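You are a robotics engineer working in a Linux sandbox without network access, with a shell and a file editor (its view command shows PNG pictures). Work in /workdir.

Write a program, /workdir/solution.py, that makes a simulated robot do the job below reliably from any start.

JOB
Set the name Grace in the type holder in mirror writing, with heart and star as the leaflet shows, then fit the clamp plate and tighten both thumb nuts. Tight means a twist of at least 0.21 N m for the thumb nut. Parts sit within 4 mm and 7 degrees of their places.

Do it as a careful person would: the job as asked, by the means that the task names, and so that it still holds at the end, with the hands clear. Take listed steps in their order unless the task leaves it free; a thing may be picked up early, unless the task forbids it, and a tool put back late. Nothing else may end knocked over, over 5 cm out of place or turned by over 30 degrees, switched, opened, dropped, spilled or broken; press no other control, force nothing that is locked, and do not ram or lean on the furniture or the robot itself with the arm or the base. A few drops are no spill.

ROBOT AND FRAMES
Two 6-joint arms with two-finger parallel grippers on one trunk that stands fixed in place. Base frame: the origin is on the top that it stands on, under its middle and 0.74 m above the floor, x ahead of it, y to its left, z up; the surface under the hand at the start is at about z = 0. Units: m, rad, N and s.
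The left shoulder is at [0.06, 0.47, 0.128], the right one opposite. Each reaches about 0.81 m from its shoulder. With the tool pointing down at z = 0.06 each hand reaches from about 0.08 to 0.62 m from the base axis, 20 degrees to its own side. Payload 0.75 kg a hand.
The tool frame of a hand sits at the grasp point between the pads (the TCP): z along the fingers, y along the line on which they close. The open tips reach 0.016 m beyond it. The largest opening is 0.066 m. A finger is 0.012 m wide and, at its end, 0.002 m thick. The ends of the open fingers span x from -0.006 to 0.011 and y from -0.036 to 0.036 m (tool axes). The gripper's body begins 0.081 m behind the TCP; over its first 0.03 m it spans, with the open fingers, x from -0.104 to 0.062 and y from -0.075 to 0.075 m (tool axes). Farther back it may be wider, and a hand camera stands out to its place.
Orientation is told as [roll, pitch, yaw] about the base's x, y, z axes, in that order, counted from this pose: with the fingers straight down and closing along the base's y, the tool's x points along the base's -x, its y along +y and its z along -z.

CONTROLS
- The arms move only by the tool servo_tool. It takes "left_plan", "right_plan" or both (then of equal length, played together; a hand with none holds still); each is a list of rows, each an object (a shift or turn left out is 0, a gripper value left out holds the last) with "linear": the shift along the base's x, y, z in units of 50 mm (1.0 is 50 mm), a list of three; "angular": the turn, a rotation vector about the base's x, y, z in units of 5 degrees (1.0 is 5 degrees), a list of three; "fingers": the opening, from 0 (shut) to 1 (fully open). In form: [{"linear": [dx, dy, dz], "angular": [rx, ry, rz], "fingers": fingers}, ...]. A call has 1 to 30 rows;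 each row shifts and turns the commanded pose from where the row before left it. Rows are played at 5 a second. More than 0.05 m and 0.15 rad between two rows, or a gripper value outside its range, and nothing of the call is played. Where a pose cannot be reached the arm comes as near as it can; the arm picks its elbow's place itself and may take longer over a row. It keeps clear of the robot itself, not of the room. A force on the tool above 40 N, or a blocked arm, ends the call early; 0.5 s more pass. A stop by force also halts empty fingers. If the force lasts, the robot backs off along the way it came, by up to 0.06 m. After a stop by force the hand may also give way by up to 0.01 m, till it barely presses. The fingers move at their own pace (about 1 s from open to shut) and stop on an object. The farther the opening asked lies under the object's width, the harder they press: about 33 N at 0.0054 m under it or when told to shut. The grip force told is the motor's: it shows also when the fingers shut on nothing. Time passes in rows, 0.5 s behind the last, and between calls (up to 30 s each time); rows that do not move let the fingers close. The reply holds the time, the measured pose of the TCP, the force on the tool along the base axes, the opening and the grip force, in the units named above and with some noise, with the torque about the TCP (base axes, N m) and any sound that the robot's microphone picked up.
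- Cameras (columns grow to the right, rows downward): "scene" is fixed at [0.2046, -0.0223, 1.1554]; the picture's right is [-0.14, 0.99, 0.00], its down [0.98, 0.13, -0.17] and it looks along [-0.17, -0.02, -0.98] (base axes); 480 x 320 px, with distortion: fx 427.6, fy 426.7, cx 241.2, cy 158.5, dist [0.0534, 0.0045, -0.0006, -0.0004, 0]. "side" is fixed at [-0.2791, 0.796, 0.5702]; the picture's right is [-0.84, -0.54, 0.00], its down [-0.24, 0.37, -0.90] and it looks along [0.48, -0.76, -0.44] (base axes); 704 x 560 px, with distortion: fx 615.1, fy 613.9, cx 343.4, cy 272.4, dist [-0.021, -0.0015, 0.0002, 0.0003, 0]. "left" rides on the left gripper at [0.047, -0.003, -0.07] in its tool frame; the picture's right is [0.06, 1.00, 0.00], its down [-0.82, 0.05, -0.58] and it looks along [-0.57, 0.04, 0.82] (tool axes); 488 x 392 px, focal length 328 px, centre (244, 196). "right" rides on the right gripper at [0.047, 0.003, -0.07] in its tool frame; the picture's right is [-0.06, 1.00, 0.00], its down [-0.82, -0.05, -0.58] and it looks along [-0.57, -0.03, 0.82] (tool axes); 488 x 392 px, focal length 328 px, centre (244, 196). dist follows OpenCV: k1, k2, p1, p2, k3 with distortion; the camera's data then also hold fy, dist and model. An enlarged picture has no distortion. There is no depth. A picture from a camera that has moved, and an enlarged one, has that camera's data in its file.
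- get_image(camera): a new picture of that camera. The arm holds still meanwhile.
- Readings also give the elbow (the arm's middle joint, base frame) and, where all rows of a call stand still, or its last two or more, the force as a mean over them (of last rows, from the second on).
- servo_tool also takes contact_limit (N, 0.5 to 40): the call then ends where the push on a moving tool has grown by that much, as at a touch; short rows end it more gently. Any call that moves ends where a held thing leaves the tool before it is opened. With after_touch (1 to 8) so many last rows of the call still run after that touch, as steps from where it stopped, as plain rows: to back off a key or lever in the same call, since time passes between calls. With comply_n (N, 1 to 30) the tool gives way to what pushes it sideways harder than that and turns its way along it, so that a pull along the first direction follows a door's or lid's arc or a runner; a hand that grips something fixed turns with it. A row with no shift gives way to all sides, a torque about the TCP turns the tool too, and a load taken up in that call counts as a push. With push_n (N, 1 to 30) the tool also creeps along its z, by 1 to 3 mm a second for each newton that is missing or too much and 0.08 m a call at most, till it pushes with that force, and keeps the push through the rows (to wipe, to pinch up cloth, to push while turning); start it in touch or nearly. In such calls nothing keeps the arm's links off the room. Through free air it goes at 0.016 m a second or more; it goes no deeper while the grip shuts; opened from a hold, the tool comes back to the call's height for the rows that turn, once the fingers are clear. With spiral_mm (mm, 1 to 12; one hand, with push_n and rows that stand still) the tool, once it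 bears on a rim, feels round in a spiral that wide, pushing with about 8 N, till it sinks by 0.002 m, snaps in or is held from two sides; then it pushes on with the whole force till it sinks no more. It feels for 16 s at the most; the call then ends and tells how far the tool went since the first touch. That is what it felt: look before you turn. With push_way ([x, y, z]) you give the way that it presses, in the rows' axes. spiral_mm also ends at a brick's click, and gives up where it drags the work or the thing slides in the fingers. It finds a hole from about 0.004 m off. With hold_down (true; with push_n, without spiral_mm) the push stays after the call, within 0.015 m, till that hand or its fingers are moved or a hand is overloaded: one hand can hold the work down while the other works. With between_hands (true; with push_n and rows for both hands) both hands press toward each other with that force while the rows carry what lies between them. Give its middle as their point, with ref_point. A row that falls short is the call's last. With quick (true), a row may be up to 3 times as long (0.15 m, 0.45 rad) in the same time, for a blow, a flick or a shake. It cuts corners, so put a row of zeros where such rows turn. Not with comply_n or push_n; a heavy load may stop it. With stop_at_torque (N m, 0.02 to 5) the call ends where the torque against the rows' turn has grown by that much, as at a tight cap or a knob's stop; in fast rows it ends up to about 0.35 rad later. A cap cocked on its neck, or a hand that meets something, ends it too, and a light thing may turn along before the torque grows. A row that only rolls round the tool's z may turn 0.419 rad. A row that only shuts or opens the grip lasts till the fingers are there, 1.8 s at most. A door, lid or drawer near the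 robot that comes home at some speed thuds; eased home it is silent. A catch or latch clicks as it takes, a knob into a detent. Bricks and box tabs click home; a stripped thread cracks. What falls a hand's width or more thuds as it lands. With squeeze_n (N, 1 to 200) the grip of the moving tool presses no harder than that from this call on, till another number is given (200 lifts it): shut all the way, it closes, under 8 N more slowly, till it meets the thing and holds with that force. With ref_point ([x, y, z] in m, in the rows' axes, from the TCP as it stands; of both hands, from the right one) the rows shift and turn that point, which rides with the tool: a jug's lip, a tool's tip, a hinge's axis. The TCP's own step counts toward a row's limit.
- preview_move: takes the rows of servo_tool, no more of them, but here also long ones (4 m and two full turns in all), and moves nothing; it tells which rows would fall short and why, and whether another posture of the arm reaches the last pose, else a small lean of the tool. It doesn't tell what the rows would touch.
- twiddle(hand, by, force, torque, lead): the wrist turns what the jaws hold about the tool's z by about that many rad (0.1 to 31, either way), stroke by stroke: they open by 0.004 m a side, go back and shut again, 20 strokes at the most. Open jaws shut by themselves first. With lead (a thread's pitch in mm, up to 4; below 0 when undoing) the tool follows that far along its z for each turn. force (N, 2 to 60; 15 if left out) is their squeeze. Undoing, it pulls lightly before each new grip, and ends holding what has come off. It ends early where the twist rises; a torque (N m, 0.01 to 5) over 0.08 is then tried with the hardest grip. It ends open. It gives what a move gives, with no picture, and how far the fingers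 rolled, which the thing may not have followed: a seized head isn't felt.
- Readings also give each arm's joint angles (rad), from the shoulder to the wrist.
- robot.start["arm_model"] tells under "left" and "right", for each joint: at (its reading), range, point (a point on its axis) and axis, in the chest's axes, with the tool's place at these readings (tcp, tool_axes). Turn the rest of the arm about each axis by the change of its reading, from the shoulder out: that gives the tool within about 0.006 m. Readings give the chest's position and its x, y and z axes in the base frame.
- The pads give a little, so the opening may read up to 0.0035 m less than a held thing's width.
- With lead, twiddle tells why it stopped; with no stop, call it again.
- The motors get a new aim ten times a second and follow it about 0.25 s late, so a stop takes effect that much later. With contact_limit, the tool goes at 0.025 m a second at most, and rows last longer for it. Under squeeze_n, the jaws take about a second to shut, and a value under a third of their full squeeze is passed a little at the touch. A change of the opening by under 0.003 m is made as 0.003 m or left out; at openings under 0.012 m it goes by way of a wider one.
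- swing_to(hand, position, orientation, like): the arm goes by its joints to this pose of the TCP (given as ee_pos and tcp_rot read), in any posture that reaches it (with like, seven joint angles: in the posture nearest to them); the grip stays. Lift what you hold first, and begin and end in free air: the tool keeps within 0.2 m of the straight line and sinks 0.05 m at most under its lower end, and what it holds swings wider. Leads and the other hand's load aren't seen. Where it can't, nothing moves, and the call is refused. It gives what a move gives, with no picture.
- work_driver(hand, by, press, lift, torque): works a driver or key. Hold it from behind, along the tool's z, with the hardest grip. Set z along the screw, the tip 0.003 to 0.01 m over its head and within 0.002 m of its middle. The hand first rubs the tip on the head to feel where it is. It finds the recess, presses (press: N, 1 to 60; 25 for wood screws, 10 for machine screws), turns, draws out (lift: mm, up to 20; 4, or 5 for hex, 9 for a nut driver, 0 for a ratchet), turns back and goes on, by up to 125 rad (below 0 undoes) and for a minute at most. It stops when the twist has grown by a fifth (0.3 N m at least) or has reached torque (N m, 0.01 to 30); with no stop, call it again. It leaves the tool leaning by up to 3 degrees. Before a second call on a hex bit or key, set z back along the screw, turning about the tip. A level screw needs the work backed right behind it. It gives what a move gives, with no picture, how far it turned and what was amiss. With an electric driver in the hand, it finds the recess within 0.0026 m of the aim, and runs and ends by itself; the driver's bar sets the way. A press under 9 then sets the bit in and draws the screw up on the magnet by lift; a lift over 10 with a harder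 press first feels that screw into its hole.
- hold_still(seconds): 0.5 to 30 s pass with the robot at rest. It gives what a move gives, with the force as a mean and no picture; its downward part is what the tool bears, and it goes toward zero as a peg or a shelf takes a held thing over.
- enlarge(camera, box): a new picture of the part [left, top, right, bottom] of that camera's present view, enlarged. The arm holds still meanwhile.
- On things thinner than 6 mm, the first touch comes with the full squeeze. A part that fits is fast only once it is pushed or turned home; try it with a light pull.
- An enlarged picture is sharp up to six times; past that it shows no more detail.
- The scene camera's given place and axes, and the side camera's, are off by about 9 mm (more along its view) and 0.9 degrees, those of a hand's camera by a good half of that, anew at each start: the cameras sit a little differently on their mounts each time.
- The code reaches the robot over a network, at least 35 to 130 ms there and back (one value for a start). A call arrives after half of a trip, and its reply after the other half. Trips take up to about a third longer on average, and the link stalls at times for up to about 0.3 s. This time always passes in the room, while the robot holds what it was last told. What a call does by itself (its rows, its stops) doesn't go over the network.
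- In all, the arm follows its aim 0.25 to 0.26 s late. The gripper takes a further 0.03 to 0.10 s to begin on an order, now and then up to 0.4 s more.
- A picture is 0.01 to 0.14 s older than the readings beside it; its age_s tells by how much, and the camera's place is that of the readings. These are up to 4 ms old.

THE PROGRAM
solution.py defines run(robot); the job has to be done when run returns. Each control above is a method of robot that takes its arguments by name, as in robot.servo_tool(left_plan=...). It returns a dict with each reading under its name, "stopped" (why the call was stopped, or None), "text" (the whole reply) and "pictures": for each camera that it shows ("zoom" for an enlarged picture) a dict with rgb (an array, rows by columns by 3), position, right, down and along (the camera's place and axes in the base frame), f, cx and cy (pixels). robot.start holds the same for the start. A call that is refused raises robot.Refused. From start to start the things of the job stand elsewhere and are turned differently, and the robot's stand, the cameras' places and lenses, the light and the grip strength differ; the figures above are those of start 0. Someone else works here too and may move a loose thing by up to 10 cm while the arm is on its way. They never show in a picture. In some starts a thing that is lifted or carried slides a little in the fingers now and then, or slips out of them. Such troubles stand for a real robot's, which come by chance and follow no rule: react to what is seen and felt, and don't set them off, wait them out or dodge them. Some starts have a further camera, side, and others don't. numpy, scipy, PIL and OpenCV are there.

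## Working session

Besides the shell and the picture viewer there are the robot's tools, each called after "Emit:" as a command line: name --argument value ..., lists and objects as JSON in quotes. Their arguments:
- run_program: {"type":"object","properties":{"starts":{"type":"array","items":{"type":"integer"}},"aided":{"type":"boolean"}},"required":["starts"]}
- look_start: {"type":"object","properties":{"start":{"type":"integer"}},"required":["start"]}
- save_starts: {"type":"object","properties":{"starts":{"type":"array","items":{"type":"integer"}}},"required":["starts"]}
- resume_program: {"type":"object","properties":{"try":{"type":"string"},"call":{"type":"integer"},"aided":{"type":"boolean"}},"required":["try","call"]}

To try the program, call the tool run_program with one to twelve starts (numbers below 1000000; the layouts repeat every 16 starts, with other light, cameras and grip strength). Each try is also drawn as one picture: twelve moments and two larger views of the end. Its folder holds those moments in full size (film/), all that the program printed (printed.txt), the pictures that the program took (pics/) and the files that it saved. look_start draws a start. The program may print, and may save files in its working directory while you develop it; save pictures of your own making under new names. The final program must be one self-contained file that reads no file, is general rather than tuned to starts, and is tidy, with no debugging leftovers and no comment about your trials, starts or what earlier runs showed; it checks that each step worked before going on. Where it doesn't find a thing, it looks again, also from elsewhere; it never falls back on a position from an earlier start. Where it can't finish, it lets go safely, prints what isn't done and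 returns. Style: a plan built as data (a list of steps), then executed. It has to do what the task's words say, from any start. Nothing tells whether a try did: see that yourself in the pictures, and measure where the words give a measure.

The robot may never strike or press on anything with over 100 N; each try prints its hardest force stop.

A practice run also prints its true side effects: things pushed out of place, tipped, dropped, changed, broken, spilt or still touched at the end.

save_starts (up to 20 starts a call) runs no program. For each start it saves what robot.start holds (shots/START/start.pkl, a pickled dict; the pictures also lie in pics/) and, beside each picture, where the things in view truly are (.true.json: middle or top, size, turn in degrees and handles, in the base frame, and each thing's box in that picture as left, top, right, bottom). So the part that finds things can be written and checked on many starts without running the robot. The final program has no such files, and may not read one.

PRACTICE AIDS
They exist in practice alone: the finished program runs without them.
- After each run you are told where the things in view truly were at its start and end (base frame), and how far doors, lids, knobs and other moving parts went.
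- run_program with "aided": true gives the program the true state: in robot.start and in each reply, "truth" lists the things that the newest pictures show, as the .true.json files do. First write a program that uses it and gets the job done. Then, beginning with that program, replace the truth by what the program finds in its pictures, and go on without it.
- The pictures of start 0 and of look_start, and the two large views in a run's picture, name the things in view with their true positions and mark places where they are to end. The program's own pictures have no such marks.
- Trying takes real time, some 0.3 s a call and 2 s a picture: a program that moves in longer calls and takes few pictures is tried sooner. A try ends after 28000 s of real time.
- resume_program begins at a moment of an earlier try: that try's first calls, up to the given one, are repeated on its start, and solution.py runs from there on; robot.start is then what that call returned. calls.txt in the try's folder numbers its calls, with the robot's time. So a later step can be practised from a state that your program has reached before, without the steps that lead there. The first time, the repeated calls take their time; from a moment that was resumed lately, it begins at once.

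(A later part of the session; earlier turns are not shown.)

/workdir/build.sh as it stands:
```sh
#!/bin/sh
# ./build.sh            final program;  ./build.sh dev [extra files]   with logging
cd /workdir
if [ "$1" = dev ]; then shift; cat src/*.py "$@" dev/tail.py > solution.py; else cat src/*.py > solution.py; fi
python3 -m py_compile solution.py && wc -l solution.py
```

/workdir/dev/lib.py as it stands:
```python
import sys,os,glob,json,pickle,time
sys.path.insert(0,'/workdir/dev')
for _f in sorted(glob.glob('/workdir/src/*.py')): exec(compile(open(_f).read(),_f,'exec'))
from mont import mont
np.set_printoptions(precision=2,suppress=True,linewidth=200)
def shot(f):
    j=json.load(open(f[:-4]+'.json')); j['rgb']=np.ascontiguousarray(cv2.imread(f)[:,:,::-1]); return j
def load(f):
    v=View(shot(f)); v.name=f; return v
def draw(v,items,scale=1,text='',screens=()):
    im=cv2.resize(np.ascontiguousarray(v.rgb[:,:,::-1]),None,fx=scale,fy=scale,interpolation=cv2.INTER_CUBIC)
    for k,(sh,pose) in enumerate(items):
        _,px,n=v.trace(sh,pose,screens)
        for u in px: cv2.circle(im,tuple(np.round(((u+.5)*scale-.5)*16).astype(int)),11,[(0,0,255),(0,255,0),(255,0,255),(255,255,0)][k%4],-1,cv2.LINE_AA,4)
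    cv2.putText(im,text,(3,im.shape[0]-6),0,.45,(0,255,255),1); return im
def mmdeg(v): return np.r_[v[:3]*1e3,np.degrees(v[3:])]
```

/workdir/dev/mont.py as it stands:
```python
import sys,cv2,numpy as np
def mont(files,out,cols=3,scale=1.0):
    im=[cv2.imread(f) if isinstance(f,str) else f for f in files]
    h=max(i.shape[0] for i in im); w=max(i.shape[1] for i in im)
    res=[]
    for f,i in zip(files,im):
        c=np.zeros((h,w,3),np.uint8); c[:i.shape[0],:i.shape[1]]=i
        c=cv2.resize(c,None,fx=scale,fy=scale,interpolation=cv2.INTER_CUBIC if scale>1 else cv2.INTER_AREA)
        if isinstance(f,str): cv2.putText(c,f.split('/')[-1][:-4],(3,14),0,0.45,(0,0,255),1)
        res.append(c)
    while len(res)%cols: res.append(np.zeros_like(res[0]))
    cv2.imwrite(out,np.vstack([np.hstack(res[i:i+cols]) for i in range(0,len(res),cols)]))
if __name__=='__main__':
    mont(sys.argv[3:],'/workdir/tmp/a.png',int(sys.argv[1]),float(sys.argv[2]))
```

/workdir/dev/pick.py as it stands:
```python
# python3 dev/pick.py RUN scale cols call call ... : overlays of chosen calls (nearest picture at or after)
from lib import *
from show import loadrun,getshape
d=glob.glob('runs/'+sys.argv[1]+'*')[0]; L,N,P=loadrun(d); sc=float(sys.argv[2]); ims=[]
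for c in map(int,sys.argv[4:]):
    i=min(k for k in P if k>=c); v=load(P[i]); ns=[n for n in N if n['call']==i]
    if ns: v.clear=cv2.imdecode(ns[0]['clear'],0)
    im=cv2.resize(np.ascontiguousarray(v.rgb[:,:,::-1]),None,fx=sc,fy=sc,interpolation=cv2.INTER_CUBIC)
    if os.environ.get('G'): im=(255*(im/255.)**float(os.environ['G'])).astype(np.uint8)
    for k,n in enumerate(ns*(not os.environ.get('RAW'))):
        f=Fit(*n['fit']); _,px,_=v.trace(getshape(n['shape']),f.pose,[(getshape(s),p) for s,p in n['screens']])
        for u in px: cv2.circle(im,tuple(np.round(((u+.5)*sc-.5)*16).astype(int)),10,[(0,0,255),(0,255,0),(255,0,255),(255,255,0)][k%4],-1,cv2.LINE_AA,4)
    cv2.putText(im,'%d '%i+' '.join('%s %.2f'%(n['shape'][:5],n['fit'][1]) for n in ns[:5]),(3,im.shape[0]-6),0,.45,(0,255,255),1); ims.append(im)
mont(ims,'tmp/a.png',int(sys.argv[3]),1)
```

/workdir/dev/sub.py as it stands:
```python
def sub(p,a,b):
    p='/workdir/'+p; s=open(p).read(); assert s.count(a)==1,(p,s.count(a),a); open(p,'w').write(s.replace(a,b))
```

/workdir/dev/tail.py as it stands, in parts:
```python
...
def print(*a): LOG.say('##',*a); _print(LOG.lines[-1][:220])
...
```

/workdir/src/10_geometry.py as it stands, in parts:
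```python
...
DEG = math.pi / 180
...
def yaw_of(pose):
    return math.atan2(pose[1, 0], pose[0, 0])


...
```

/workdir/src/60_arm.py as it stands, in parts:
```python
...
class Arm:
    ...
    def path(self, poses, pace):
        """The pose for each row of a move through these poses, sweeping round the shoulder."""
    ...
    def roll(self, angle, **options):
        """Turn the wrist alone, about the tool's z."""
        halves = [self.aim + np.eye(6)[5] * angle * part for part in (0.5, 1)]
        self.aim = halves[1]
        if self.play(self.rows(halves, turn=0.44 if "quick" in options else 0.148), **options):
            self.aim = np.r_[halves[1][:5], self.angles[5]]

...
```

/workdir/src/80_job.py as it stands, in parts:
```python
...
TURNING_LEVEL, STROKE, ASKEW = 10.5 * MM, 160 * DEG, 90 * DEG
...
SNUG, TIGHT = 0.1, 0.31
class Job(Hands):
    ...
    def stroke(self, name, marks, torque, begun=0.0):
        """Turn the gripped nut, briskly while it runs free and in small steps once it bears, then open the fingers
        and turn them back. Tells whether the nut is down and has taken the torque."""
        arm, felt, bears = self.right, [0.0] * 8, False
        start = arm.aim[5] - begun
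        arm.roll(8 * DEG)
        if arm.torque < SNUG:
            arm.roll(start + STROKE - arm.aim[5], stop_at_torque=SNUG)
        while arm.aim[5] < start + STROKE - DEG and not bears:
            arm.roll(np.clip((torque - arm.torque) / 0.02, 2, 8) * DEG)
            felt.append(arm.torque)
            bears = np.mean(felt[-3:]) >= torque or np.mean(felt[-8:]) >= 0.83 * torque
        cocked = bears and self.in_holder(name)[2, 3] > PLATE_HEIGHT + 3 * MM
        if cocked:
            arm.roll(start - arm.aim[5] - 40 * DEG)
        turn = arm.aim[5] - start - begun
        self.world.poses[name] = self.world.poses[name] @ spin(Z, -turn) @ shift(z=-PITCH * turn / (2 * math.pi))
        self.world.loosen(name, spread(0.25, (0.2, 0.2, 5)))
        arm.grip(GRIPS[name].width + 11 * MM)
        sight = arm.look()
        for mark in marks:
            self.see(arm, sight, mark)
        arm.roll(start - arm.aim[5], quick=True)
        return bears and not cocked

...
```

View /workdir/tmp/a.png

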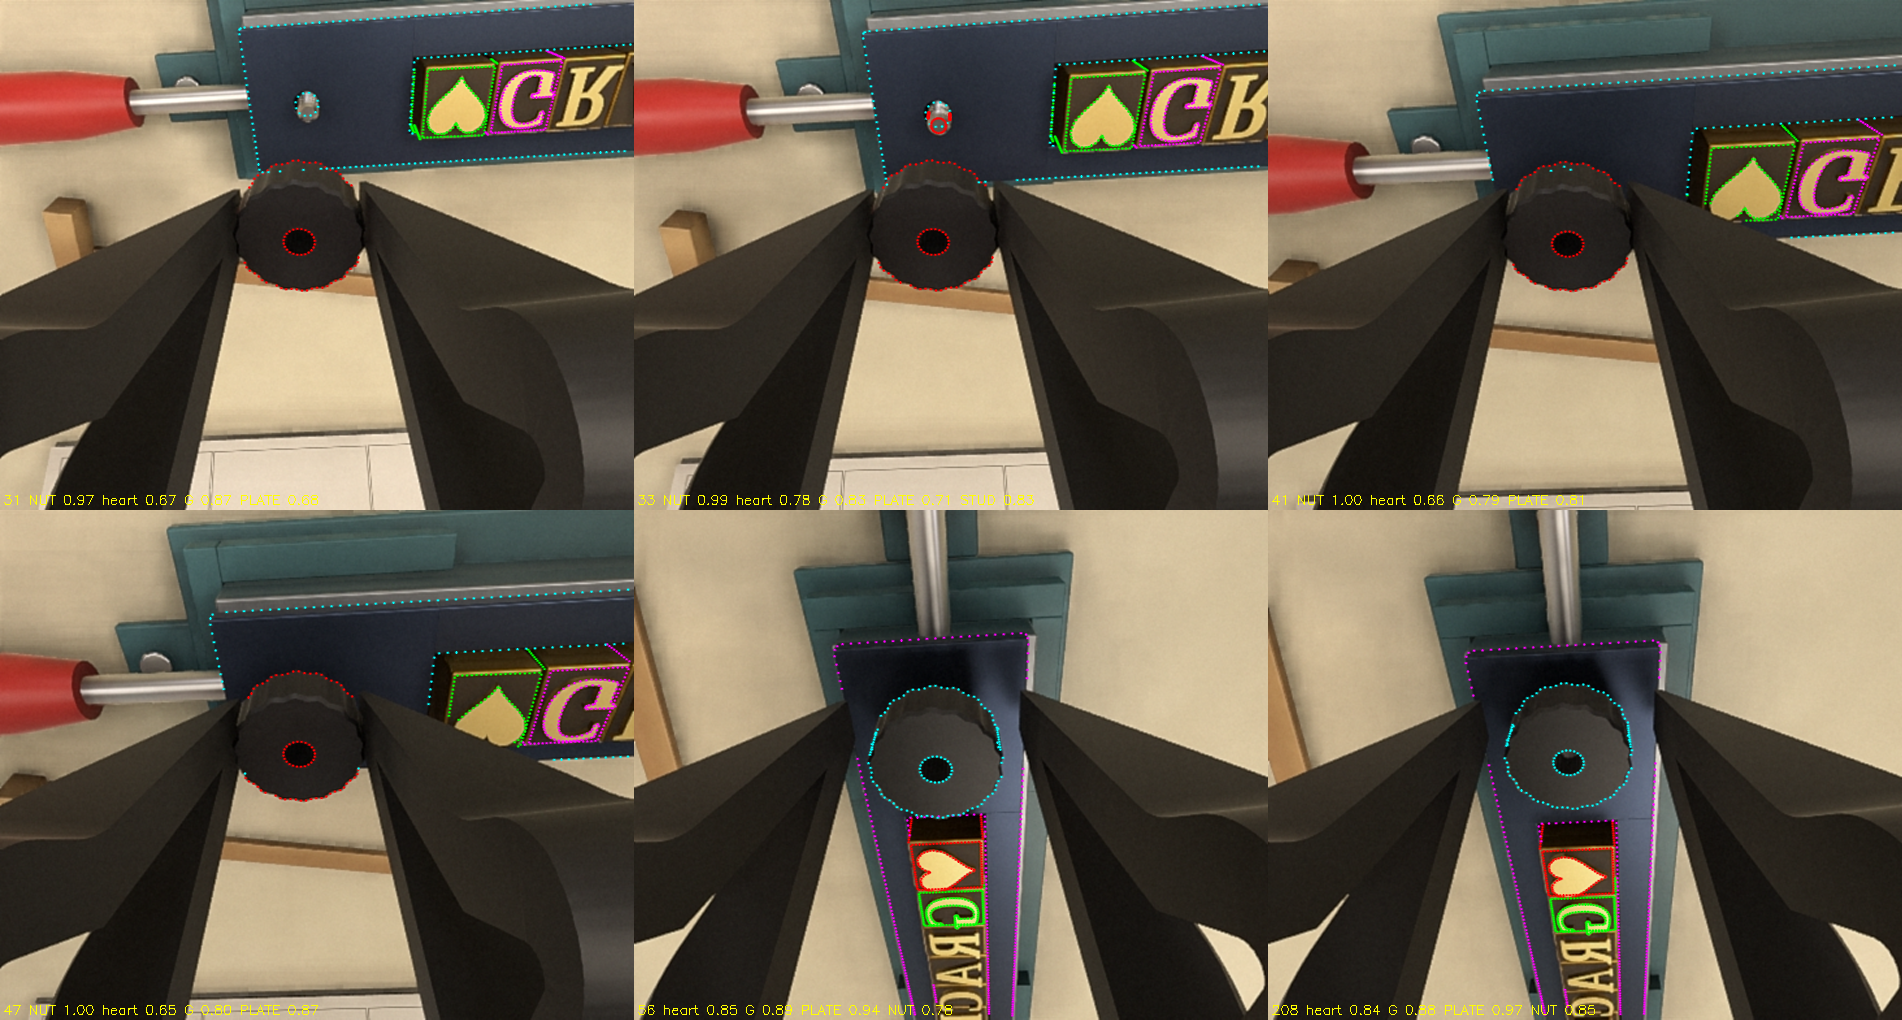

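```bash
cd /workdir && python3 - <<'EOF'
import sys; sys.path.insert(0,'dev')
from sub import sub
sub('src/80_job.py','''        arm, felt, bears = self.right, [0.0] * 8, False
        start = arm.aim[5] - begun
        arm.roll(8 * DEG)
        if arm.torque < SNUG:
            arm.roll(start + STROKE - arm.aim[5], stop_at_torque=SNUG)
        while arm.aim[5] < start + STROKE - DEG and not bears:
            arm.roll(np.clip((torque - arm.torque) / 0.02, 2, 8) * DEG)
            felt.append(arm.torque)
            bears = np.mean(felt[-3:]) >= torque or np.mean(felt[-8:]) >= 0.83 * torque
''','''        arm, bears = self.right, False
        start = arm.aim[5] - begun
        arm.roll(8 * DEG)
        felt = [0.0] * 7 + [arm.torque]
        while arm.aim[5] < start + STROKE - DEG and not bears:
            if max(felt[-2:]) < SNUG:
                arm.roll(start + STROKE - arm.aim[5], stop_at_torque=SNUG)
                felt += [0.0, SNUG]
            else:
                arm.roll(np.clip((torque - arm.torque) / 0.02, 2, 8) * DEG)
                felt.append(arm.torque)
                bears = np.mean(felt[-3:]) >= torque or np.mean(felt[-8:]) >= 0.83 * torque
''')
EOF
./build.sh dev
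```

```text
1440 solution.py
```

Emit:
run_program --starts '[69,76,74]'

```text
start 69: the program ran to its end; ended at 950 s after 845 calls; force stops 0; side effects: none; picture: runs/032_start69/film.png
truly, at the start (base frame, m): star type middle [0.157, 0.084, 0.017], turned -103.0 degrees; letter e type middle [0.232, 0.18, 0.017], turned -106.0 degrees; letter c type middle [0.259, 0.061, 0.017], turned -103.0 degrees; letter a type middle [0.283, 0.168, 0.017], turned -106.0 degrees; letter r type middle [0.181, 0.191, 0.017], turned -106.0 degrees; letter g type middle [0.22, 0.126, 0.017], turned -100.0 degrees; heart type middle [0.169, 0.137, 0.017], turned -100.0 degrees; clamp plate middle [0.291, -0.335, 0.016], turned -76.0 degrees; thumb nut middle [0.038, -0.32, 0.008], turned -103.0 degrees; thumb nut middle [0.231, -0.166, 0.008], turned -53.0 degrees; leaflet middle [0.474, -0.148, 0.133], turned -86.0 degrees; letter b type middle [0.271, 0.115, 0.017], turned -100.0 degrees; plate rest middle [0.302, -0.249, 0.007], turned -87.0 degrees; type case middle [0.22, 0.126, 0.004], turned -103.0 degrees; letter k type middle [0.208, 0.072, 0.017], turned -103.0 degrees; type holder middle [0.15, -0.213, 0.024], turned -90.0 degrees
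truly, at the end (base frame, m): star type middle [0.15, -0.097, 0.03], turned -90.0 degrees; letter e type middle [0.15, -0.115, 0.03], turned -90.0 degrees; letter c type middle [0.149, -0.131, 0.03], turned -90.0 degrees; letter a type middle [0.149, -0.148, 0.03], turned -90.0 degrees; letter r type middle [0.149, -0.166, 0.03], turned -90.0 degrees; letter g type middle [0.149, -0.184, 0.03], turned -90.0 degrees; heart type middle [0.149, -0.203, 0.03], turned -90.0 degrees; clamp plate middle [0.15, -0.151, 0.029], turned -90.0 degrees; thumb nut middle [0.149, -0.248, 0.039], turned 150.0 degrees; thumb nut middle [0.149, -0.053, 0.039], turned 173.0 degrees; type holder middle [0.149, -0.213, 0.024], turned -90.0 degrees; plate rest middle [0.302, -0.249, 0.007], turned -87.0 degrees; type case middle [0.22, 0.126, 0.004], turned -103.0 degrees; letter b type middle [0.271, 0.115, 0.017], turned -100.0 degrees; letter k type middle [0.208, 0.072, 0.017], turned -103.0 degrees; leaflet middle [0.474, -0.148, 0.133], turned -86.0 degrees
845 t950 ## Done.
calls 846 time 950.0 cpu 36.1

start 76: the program ran to its end; ended at 158 s after 132 calls; force stops 0; side effects: none; picture: runs/032_start76/film.png
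truly, at the start (base frame, m): star type middle [0.156, 0.092, 0.017], turned -112.0 degrees; letter e type middle [0.246, 0.174, 0.017], turned -115.0 degrees; letter c type middle [0.252, 0.053, 0.017], turned -112.0 degrees; letter a type middle [0.294, 0.154, 0.017], turned -115.0 degrees; letter r type middle [0.198, 0.194, 0.017], turned -115.0 degrees; letter g type middle [0.225, 0.123, 0.017], turned -109.0 degrees; heart type middle [0.177, 0.143, 0.017], turned -109.0 degrees; clamp plate middle [0.349, -0.218, 0.012], turned 80.0 degrees; thumb nut middle [0.103, -0.179, 0.008], turned -106.0 degrees; thumb nut middle [0.263, -0.166, 0.008], turned -64.0 degrees; letter b type middle [0.273, 0.104, 0.017], turned -109.0 degrees; type case middle [0.225, 0.123, 0.004], turned -112.0 degrees; letter k type middle [0.204, 0.072, 0.017], turned -112.0 degrees; leaflet middle [0.544, -0.234, 0.133], turned -91.0 degrees; type holder middle [0.2, -0.263, 0.024], turned -90.0 degrees; plate rest middle [0.31, -0.37, 0.007], turned -90.0 degrees
truly, at the end (base frame, m): star type middle [0.281, -0.037, 0.012], turned -92.0 degrees; letter e type middle [0.246, 0.174, 0.017], turned -115.0 degrees; letter c type middle [0.252, 0.053, 0.017], turned -112.0 degrees; letter a type middle [0.294, 0.154, 0.017], turned -115.0 degrees; letter r type middle [0.198, 0.194, 0.017], turned -115.0 degrees; letter g type middle [0.225, 0.123, 0.017], turned -109.0 degrees; heart type middle [0.177, 0.143, 0.017], turned -109.0 degrees; clamp plate middle [0.349, -0.218, 0.012], turned 80.0 degrees; thumb nut middle [0.103, -0.179, 0.008], turned -106.0 degrees; thumb nut middle [0.263, -0.166, 0.008], turned -64.0 degrees; type holder middle [0.2, -0.263, 0.024],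 turned -90.0 degrees; plate rest middle [0.31, -0.37, 0.007], turned -90.0 degrees; type case middle [0.225, 0.123, 0.004], turned -112.0 degrees; letter b type middle [0.273, 0.104, 0.017], turned -109.0 degrees; letter k type middle [0.204, 0.072, 0.017], turned -112.0 degrees; leaflet middle [0.544, -0.234, 0.133], turned -91.0 degrees
47 t57 ## set the type star: star is out of reach where it was put
73 t86 ## set the type star: star is out of reach where it was put
101 t117 ## set the type star: star is out of reach where it was put
123 t143 ## set the type star: star is out of reach where it was put
130 t152 ## set the type star: star is not where it was
132 t158 ## Not done: set the type star; set the type E; set the type C; set the type A; set the type R; set the type G; measure the gap that is left; set the type heart; measure the row; fit the clamp plate; screw on th
calls 133 time 158.4 cpu 8.1

start 74: the program ran to its end; ended at 363 s after 440 calls; force stops 0; side effects: none; picture: runs/032_start74/film.png
truly, at the start (base frame, m): star type middle [0.209, 0.04, 0.017], turned -61.0 degrees; letter e type middle [0.201, 0.161, 0.017], turned -64.0 degrees; letter c type middle [0.3, 0.09, 0.017], turned -61.0 degrees; letter a type middle [0.246, 0.186, 0.017], turned -64.0 degrees; letter r type middle [0.155, 0.135, 0.017], turned -64.0 degrees; letter g type middle [0.227, 0.113, 0.017], turned -58.0 degrees; heart type middle [0.182, 0.088, 0.017], turned -58.0 degrees; clamp plate middle [0.41, -0.135, 0.003], turned -85.0 degrees; thumb nut middle [0.148, -0.37, 0.008], turned -171.0 degrees; thumb nut middle [0.485, -0.223, 0.008], turned -71.0 degrees; letter k type middle [0.254, 0.065, 0.017], turned -61.0 degrees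; letter b type middle [0.273, 0.138, 0.017], turned -58.0 degrees; type case middle [0.227, 0.113, 0.004], turned -61.0 degrees; type holder middle [0.3, -0.263, 0.024], turned -90.0 degrees; plate rest middle [0.41, -0.37, 0.007], turned -90.0 degrees; leaflet middle [0.641, -0.137, 0.133], turned -89.0 degrees
truly, at the end (base frame, m): star type middle [0.148, -0.049, 0.012], turned -90.0 degrees; letter e type middle [0.201, 0.161, 0.017], turned -64.0 degrees; letter c type middle [0.3, 0.09, 0.017], turned -61.0 degrees; letter a type middle [0.246, 0.186, 0.017], turned -64.0 degrees; letter r type middle [0.155, 0.135, 0.017], turned -64.0 degrees; letter g type middle [0.227, 0.113, 0.017], turned -58.0 degrees; heart type middle [0.182, 0.088, 0.017], turned -58.0 degrees; clamp plate middle [0.41, -0.135, 0.003], turned -85.0 degrees; thumb nut middle [0.148, -0.37, 0.008], turned -171.0 degrees; thumb nut middle [0.485, -0.223, 0.008], turned -71.0 degrees; type holder middle [0.3, -0.262, 0.024], turned -90.0 degrees; letter b type middle [0.273, 0.138, 0.017], turned -58.0 degrees; type case middle [0.227, 0.113, 0.004], turned -61.0 degrees; plate rest middle [0.41, -0.37, 0.007], turned -90.0 degrees; letter k type middle [0.254, 0.065, 0.017], turned -61.0 degrees
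130 t111 ## set the type star: star does not go in
209 t171 ## set the type star: star does not go in
298 t240 ## set the type star: star does not sit right
342 t277 ## set the type star: star does not sit right
430 t346 ## set the type star: star does not go in
440 t363 ## Not done: set the type star; set the type E; set the type C; set the type A; set the type R; set the type G; measure the gap that is left; set the type heart; measure the row; fit the clamp plate; screw on th
calls 441 time 363.1 cpu 20.6
```

```bash
cd /workdir; cut -c1-200 runs/032_start76/trace.txt | head -40; cut -c1-200 runs/032_start74/trace.txt | head -70
```

```text
0 t0 STEP find the hand cameras' places
4 t12 STEP set the type star
21 t12   take_in ['A', 'B', 'C', 'E', 'G', 'K', 'R', 'far nut', 'heart', 'holder', 'near nut', 'plate', 'spot', 'star'] room 0.065 he0.95 st0.94 K0.91 G0.89 C0.88 R0.86 B0.84 A0.83 E0.81 he0.61 he0.60
22 t23   pick right star False [  0.   0.   0.   0. 180.   0.] 0.066
30 t38   go l star [ 1.   0.  44.8] miss [-1.8 -1.2 -1.2 -0.1 -0.3 -0.4] F [-0.3, 0.2, -0.5] st0.78
32 t39   go l star [ 1.   0.  28.3] miss [-1.2 -0.7 -0.7 -0.1 -0.3 -0.2] F [-0.3, 2.1, -0.1] st0.83
34 t40   go l star [ 1.   0.  28.3] miss [-2.4 -0.9 -0.3 -0.1  0.3 -0.3] F [0.1, 3.3, -1.8] st0.83
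36 t42   go l star [ 1.   0.  28.3] miss [ 0.1 -0.4 -0.9  0.  -0.1  0.2] F [1.2, -2.2, -0.2] st0.81
39 t44   pick left star True [ -1.2   0.  -27.2   0.    0.2   0.1] 0.0201
47 t57   put_down left
47 t57   pick right star False [  0.   0.   0.   0. 180.   0.] 0.066
47 t57 ## set the type star: star is out of reach where it was put
51 t62   pick right star False [  0.   0.   0.   0. 180.   0.] 0.066
56 t68   go l star [ 1.   0.  44.8] miss [ 0.3 -0.1  0.8 -0.  -0.1 -0.3] F [-0.7, 1.0, -2.5] st0.78
58 t70   go l star [ 1.   0.  28.3] miss [ 0.8  0.2  4.8  0.1 -0.4 -0. ] F [1.7, -2.1, 0.5] st0.74
60 t71   go l star [ 1.   0.  28.3] miss [-1.6 -0.1 -2.  -0.   0.2  0.3] F [-0.6, 1.7, -1.5] st0.76
62 t72   go l star [ 1.   0.  28.3] miss [-1.1 -0.7 -1.2 -0.2  0.1 -0.1] F [0.5, -1.8, -0.2] st0.77
65 t75   pick left star True [  0.2   0.1 -26.9   0.1  -0.4   0.3] 0.0201
73 t86   put_down left
73 t86   pick right star False [  0.   0.   0.   0. 180.   0.] 0.066
73 t86 ## set the type star: star is out of reach where it was put
77 t91   pick right star False [  0.   0.   0.   0. 180.   0.] 0.066
82 t97   go l star [ 1.   0.  44.8] miss [-2.4 -1.2 -2.5 -0.2  0.2 -0.1] F [-1.0, 3.0, -1.7] st0.76
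84 t98   go l star [ 1.   0.  44.8] miss [-0.8 -0.5  1.1 -0.2 -0.1 -0.1] F [-2.4, 3.3, -2.1] st0.79
86 t100   go l star [ 1.   0.  28.3] miss [-1.3 -0.3  2.1  0.1 -0.2 -0.1] F [-0.3, 0.5, -0.3] st0.76
88 t101   go l star [ 1.   0.  28.3] miss [-0.4  0.5  4.2  0.2 -0.3  0.3] F [-3.0, 3.7, -0.6] st0.73
90 t102   go l star [ 1.   0.  28.3] miss [-0.3  0.5 -0.7  0.1 -0.   0.1] F [-0.7, 3.2, -0.7] st0.76
93 t105   pick left star True [ -0.8   0.  -27.1  -0.2   0.2   0.2] 0.0201
101 t117   put_down left
101 t117   pick right star False [  0.   0.   0.   0. 180.   0.] 0.066
101 t117 ## set the type star: star is out of reach where it was put
105 t122   pick right star False [  0.   0.   0.   0. 180.   0.] 0.066
110 t128   go l star [ 1.   0.  44.8] miss [ 0.9 -1.8  0.7 -0.  -0.  -0. ] F [3.0, -4.0, 0.1] st0.78
112 t129   go l star [ 1.   0.  28.3] miss [-0.8  0.4  0.7  0.   0.  -0.1] F [-1.0, 0.3, 0.0] st0.73
115 t132   pick left star True [ -0.1   0.  -28.9  -0.1  -0.2   0.4] 0.0201
123 t143   put_down left
123 t143   pick right star False [  0.   0.   0.   0. 180.   0.] 0.066
123 t143 ## set the type star: star is out of reach where it was put
127 t147   pick right star False [  0.   0.   0.   0. 180.   0.] 0.066
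130 t152 ## set the type star: star is not where it was
0 t0 STEP find the hand cameras' places
4 t12 STEP set the type star
24 t12   take_in ['A', 'B', 'C', 'E', 'G', 'K', 'R', 'far nut', 'heart', 'holder', 'near nut', 'plate', 'spot', 'star'] room 0.065 st0.95 A0.95 he0.95 K0.92 B0.91 G0.90 C0.89 E0.89 R0.86 st0.59 he0.57
33 t39   go r star [-1.  -0.  44.8] miss [-4.2 -1.   6.3  0.6  0.7  0. ] F [0.4, 2.1, 0.4] st0.77
35 t40   go r star [-1.  -0.  44.8] miss [ 1.2  0.3 -1.4 -0.3 -0.3  0.1] F [0.1, 1.6, -0.7] st0.69
37 t42   go r star [-1.  -0.  28.3] miss [ 1.6 -0.3  1.8 -0.3 -0.2  0.1] F [-0.3, -1.7, -0.4] st0.67
39 t43   go r star [-1.  -0.  28.3] miss [ 1.3 -0.2  0.1 -0.3 -0.1  0.1] F [-1.6, -3.2, -1.5] st0.71
42 t46   pick right star True [  -0.3   -0.   -28.3    0.4   -0.4 -179.9] 0.0202
44 t49   hover st0.82 HO0.66 rowX []
46 t51   go r holder [-44.3   0.   21. ] miss [-0.4  1.1  5.6  0.3  0.5 -0. ] F [0.0, -0.7, -2.8] st0.82 HO0.66
48 t52   go r holder [-44.3   0.   21. ] miss [ 0.2  1.1  1.9 -0.   0.3  0. ] F [1.1, 2.0, -0.3] st0.83 HO0.66
50 t54   go r holder [-46.3   0.    7. ] miss [-0.6  2.2  0.4  0.   0.1 -0.1] F [0.4, 2.5, -1.0] st0.84 HO0.72
52 t55   go r holder [-46.3   0.    7. ] miss [ 0.9  1.1 -1.8 -0.1 -0.  -0.1] F [0.5, 0.7, -2.1] st0.82 HO0.70
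52 t55   enter [-50.3   0.    0. ]
54 t56   go r holder [-50.3   0.    2. ] miss [ 2.  -0.1  0.7 -0.2 -0.1 -0.1] F [0.0, -0.4, -1.8] st0.80 st0.81 HO0.70
56 t58   go r holder [-50.3   0.    2. ] miss [ 0.4 -0.2  0.7  0.   0.2 -0. ] F [-0.7, -0.6, -1.1] st0.79 st0.79 HO0.65
58 t59   go r holder [-50.3   0.   -4.7] miss [-0.5  0.5  6.5 -0.1  0.7 -0.1] F [-0.6, -0.3, 8.4] st0.79 st0.80 HO0.67
60 t61   go r holder [-50.3   0.    2. ] miss [ 2.2 -0.2 -0.5 -0.4 -0.1 -0. ] F [-1.1, -1.1, -0.3] st0.80 st0.80 HO0.69
62 t62   go r holder [-50.3   0.    2. ] miss [ 1.8 -0.  -0.2 -0.3 -0.  -0.1] F [-2.1, -3.1, -2.4] st0.80 HO0.69
64 t63   go r holder [-50.3   0.    2. ] miss [ 1.6  0.4 -0.1 -0.2 -0.  -0.1] F [-0.5, -1.4, 3.5] st0.80 st0.80 HO0.73
66 t65   go r holder [-50.3   0.   -4.7] miss [2.1 0.7 6.  0.2 0.1 0.1] F [-3.0, -6.6, 11.7] st0.80 HO0.68
68 t66   go r holder [-49.1   0.    2. ] miss [ 0.4  0.4 -0.6  0.1  0.3  0.1] F [1.3, 1.3, -1.4] st0.79 st0.80 HO0.67
70 t68   go r holder [-49.1   0.   -4.7] miss [0.5 0.5 5.9 0.4 0.3 0. ] F [-2.2, -4.5, 8.7] st0.82 HO0.59
72 t69   go r holder [-51.5   0.    2. ] miss [ 2.4  0.1 -0.3  0.2  0.1 -0.1] F [-1.4, -4.6, 0.5] st0.79 st0.80 HO0.70
74 t71   go r holder [-51.5   0.    2. ] miss [-1.2 -1.  -0.1 -0.   0.1  0.2] F [-0.9, -1.2, -1.4] st0.79 st0.79 HO0.73
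76 t72   go r holder [-51.5   0.    2. ] miss [-1.2 -0.1  0.5  0.   0.3  0. ] F [-0.2, -0.2, -1.6] st0.79 st0.79 HO0.68
78 t74   go r holder [-51.5   0.   -4.7] miss [-2.2  0.6  6.6  0.2  1.   0.1] F [0.1, 2.0, 9.5] st0.80 st0.82 HO0.67
80 t75   go r holder [-50.3  -0.4   2. ] miss [-0.7 -0.7  0.2 -0.3  0.2  0.1] F [0.9, 2.2, 0.2] st0.79 st0.79 HO0.72
82 t76   go r holder [-50.3  -0.4   2. ] miss [ 0.1  0.3  0.1 -0.   0.   0.1] F [1.5, 0.4, -1.7] st0.80 st0.81 HO0.69
84 t78   go r holder [-50.3  -0.4  -4.7] miss [-0.6  0.7  6.5  0.1  0.6  0. ] F [-0.4, -2.0, 3.9] st0.79 st0.81 HO0.67
86 t79   go r holder [-50.3   0.4   2. ] miss [ 0.8 -1.   0.1 -0.1  0.3  0.1] F [-1.2, -1.9, -1.3] st0.79 st0.79 HO0.69
88 t81   go r holder [-50.3   0.4   2. ] miss [ 0.7  0.1  0.9  0.   0.3 -0.2] F [-2.8, -2.3, -1.7] st0.80 st0.81 HO0.75
90 t82   go r holder [-50.3   0.4  -4.7] miss [-1.2  0.8  6.4  0.4  0.8  0.2] F [-2.5, -0.9, 3.6] st0.81 HO0.66
92 t84   go r holder [-50.3   0.    2. ] miss [ 0.7 -0.6  0.2 -0.1  0.3  0.3] F [-1.8, -1.2, -1.4] st0.83 HO0.72
94 t85   go r holder [-50.3   0.    2. ] miss [ 1.   0.3 -0.1 -0.1  0.1 -0.3] F [-2.8, -2.0, -1.0] st0.82 HO0.69
96 t87   go r holder [-50.3   0.   -4.7] miss [ 1.4  1.   6.   0.1 -0.1 -0.4] F [-6.6, -8.9, 7.9] st0.82 HO0.66
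98 t88   go r holder [-49.1  -0.4   2. ] miss [ 0.4  0.2 -0.4 -0.1 -0.1 -0.2] F [0.4, 0.3, 0.4] st0.81 HO0.68
100 t90   go r holder [-49.1  -0.4  -4.7] miss [ 0.4  1.3  5.7  0.3  0.  -0.2] F [-0.7, -3.2, 11.6] st0.81 HO0.64
102 t91   go r holder [-51.5   0.4   2. ] miss [ 2.6  0.8 -0.  -0.2 -0.1 -0.4] F [-1.7, -4.4, 2.0] st0.79 st0.81 HO0.63
104 t92   go r holder [-51.5   0.4   2. ] miss [ 2.3  1.2  0.   0.1 -0.2 -0.4] F [-0.8, -4.9, 0.7] st0.82 HO0.67
106 t94   go r holder [-51.5   0.4   2. ] miss [-2.7 -0.4 -0.1  0.   0.6  0.2] F [-0.3, -0.6, -1.5] st0.80 st0.81 HO0.73
108 t95   go r holder [-51.5   0.4   2. ] miss [-1.   0.4  0.1  0.1  0.4  0.1] F [0.8, 1.4, -1.5] st0.79 st0.81 HO0.66
110 t97   go r holder [-51.5   0.4  -4.7] miss [-2.   1.2  6.6  0.4  0.7 -0.1] F [-1.0, -0.1, 10.8] st0.81 HO0.64
112 t98   go r holder [-51.5  -0.4   2. ] miss [-1.1  1.   0.   0.1  0.5 -0. ] F [0.2, 1.5, -2.1] st0.79 st0.81 HO0.66
114 t99   go r holder [-51.5  -0.4   2. ] miss [ 0.2  0.1  0.1 -0.1  0.1  0.1] F [0.3, 1.8, -0.7] st0.79 st0.81 HO0.68
116 t101   go r holder [-51.5  -0.4  -4.7] miss [-0.7  0.8  6.5  0.4  0.6 -0.2] F [-0.1, 0.7, 8.9] st0.80 st0.80 HO0.70
118 t102   go r holder [-49.1   0.4   2. ] miss [-0.1  1.2 -0.1  0.1  0.4  0. ] F [1.7, 2.8, -0.8] st0.81 HO0.66
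120 t104   go r holder [-49.1   0.4   2. ] miss [ 2.1  0.2  0.1 -0.2 -0.2  0.1] F [1.4, 1.3, -0.5] st0.78 st0.78 HO0.65
122 t105   go r holder [-49.1   0.4   2. ] miss [ 0.9  0.6 -0.1  0.   0.1  0. ] F [0.9, 2.3, -0.5] st0.80 HO0.64
124 t107   go r holder [-49.1   0.4  -4.7] miss [ 1.   0.4  5.7  0.1  0.3 -0.2] F [-0.4, -2.9, 2.7] st0.79 st0.81 HO0.65
126 t108   go r holder [-50.3   0.    2. ] miss [ 0.7 -1.2  1.1 -0.1  0.   0.3] F [-0.2, -0.5, -0.9] st0.80 st0.81 HO0.69
128 t109   go r holder [-50.3   0.    2. ] miss [ 0.4 -0.1  1.1  0.   0.2  0.1] F [0.1, 0.5, -0.7] st0.81 HO0.68
130 t111   go r holder [-50.3   0.   -4.7] miss [-0.8  0.6  6.3  0.3  0.8  0.1] F [-1.1, 0.4, 9.8] st0.81 HO0.69
130 t111 ## set the type star: star does not go in
135 t117   hover st0.83 HO0.71 rowX []
137 t118   go r holder [-44.3   0.   21. ] miss [ 2.1  0.7  1.   0.1 -0.  -0.2] F [-0.9, -1.7, -1.3] st0.84 HO0.65
139 t119   go r holder [-44.3   0.   21. ] miss [ 0.4  0.1  1.2  0.   0.1 -0.1] F [-1.5, -2.5, -2.3] st0.83 HO0.65
141 t121   go r holder [-46.3   0.    7. ] miss [-0.8 -1.4  0.3  0.1  0.2 -0.1] F [0.7, 1.4, -0.7] st0.81 HO0.69
141 t121   enter [-50.3   0.    0. ]
143 t122   go r holder [-50.3   0.    2. ] miss [ 0.3  0.1  0.8 -0.   0.2 -0.1] F [-0.7, -2.3, -0.5] st0.82 HO0.71
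145 t124   go r holder [-50.3   0.   -4.7] miss [-0.7  1.2  6.3  0.4  0.5  0.2] F [0.2, -0.9, 6.5] st0.81 HO0.66
147 t126   go r holder [-50.3   0.    2. ] miss [ 1.3 -0.4 -0.  -0.1 -0.   0.3] F [-1.2, -1.1, -0.3] st0.80 HO0.73
149 t127   go r holder [-50.3   0.    2. ] miss [ 0.6 -0.3  0.  -0.2  0.2 -0.1] F [1.6, -1.4, -1.0] st0.81 HO0.71
151 t128   go r holder [-50.3   0.   -4.7] miss [-1.3  1.6  6.4  0.3  0.6 -0.3] F [-0.4, -1.5, 10.6] st0.81 HO0.67
153 t130   go r holder [-49.1   0.    2. ] miss [ 0.3 -0.2  0.1  0.  -0.   0.1] F [0.4, 0.0, -0.8] st0.81 HO0.67
155 t131   go r holder [-49.1   0.   -4.7] miss [-1.6  1.   6.5  0.4  0.9  0.2] F [0.7, 0.3, 10.0] st0.81 HO0.66
157 t133   go r holder [-51.5   0.    2. ] miss [ 1.4 -0.6  1.1 -0.2  0.4  0.2] F [-1.8, -3.0, -1.6] st0.80 HO0.70
159 t134   go r holder [-51.5   0.    2. ] miss [ 0.2  0.1  0.1 -0.   0.1  0. ] F [-1.5, -1.4, -1.1] st0.81 HO0.69
161 t136   go r holder [-51.5   0.   -4.7] miss [-1.9  0.7  4.9 -0.1  2.9 -0.3] F [0.4, 0.9, 6.5] st0.80 HO0.70
163 t137   go r holder [-50.3  -0.4   2. ] miss [ 0.6 -0.  -1.  -0.1  0.5  0. ] F [0.1, 0.4, -0.3] st0.78 st0.78 HO0.68
```

View /workdir/runs/032_start76/film.png

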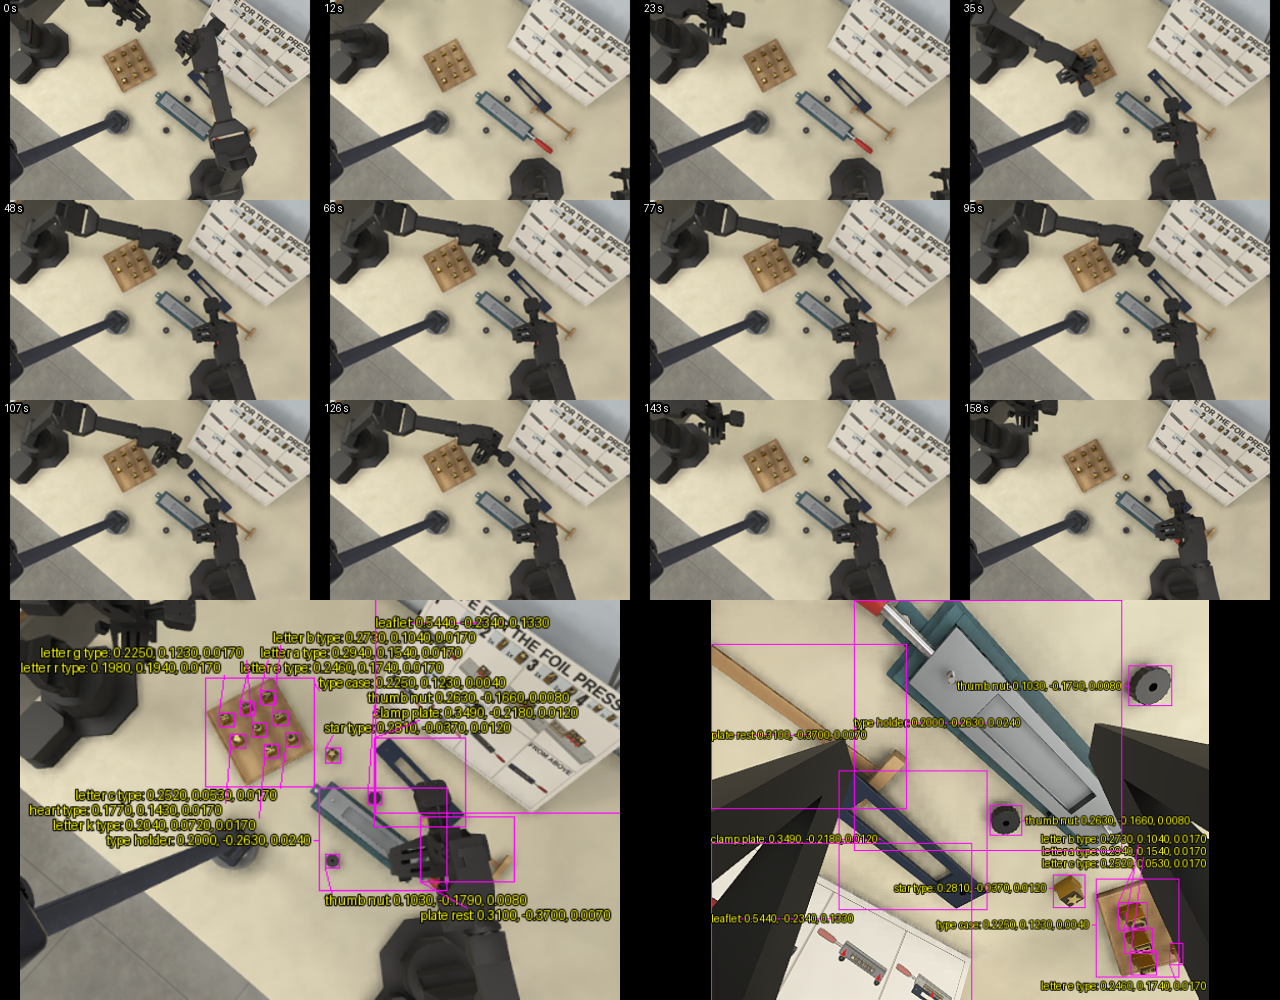

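```bash
cd /workdir && cat > dev/k1.py <<'EOF'
from lib import *
for run in sys.argv[1:]:
    L,N=pickle.load(open(glob.glob('runs/'+run+'*')[0]+'/log.pkl','rb'))
    S=pickle.loads([n for n in N if n['kind']=='state'][-1]['state'])
    print(run,[a['shoulder'] for a in S['arms']],L[0][2]['chest position'])
    for k,v in S['world']['poses'].items(): print('  ',k,(v[:3,3]*1e3).round(1),round(np.degrees(yaw_of(v))))
    print([ (i,l[0],l[2].get('text','')[:200]) for i,l in enumerate(L) if l[0]=='preview_move'][:6])
EOF
python3 dev/k1.py 032_start76; sed -n 40,52p runs/032_start76/calls.txt | cut -c1-200; python3 dev/pick.py 032_start74 1.3 3 44 48 52 58 78 130
```

```text
032_start76 [array([0.06, 0.47, 0.  ]), array([ 0.06, -0.47,  0.  ])] [0.0, 0.0001, 0.128]
   A [297.6 151.1   5. ] -115
   B [276.3 100.8   5. ] -110
   C [255.8  50.8   5. ] -110
   E [249.8 170.1   5. ] -115
   G [229.1 120.6   5. ] -110
   K [208.3  70.2   5. ] -115
   R [202.2 189.8   5. ] -115
   far nut [ 263.5 -165.1    0. ] 90
   heart [181.9 139.8   5. ] -110
   holder [ 202.5 -198.8   26. ] -90
   near nut [ 105.7 -178.     0. ] 90
   plate [ 348.8 -216.3    8. ] 80
   spot [348.6  11.1   0. ] -90
   star [347.8  10.5   0. ] -90
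[(24, 'preview_move', 'every row is in reach'), (40, 'preview_move', 'every row is in reach'), (41, 'preview_move', 'every row is in reach'), (52, 'preview_move', 'every row is in reach'), (66, 'preview_move', 'every row is in reach'), (67, 'preview_move', 'every row is in reach')]
40 44.5 s preview_move
41 44.5 s preview_move
42 48.1 s servo_tool
43 48.1 s get_image
44 49.6 s servo_tool
45 51.1 s servo_tool
46 53.0 s servo_tool
47 57.2 s servo_tool
48 58.1 s servo_tool
49 59.5 s servo_tool
50 60.3 s servo_tool
51 61.6 s servo_tool
52 61.7 s preview_move
```

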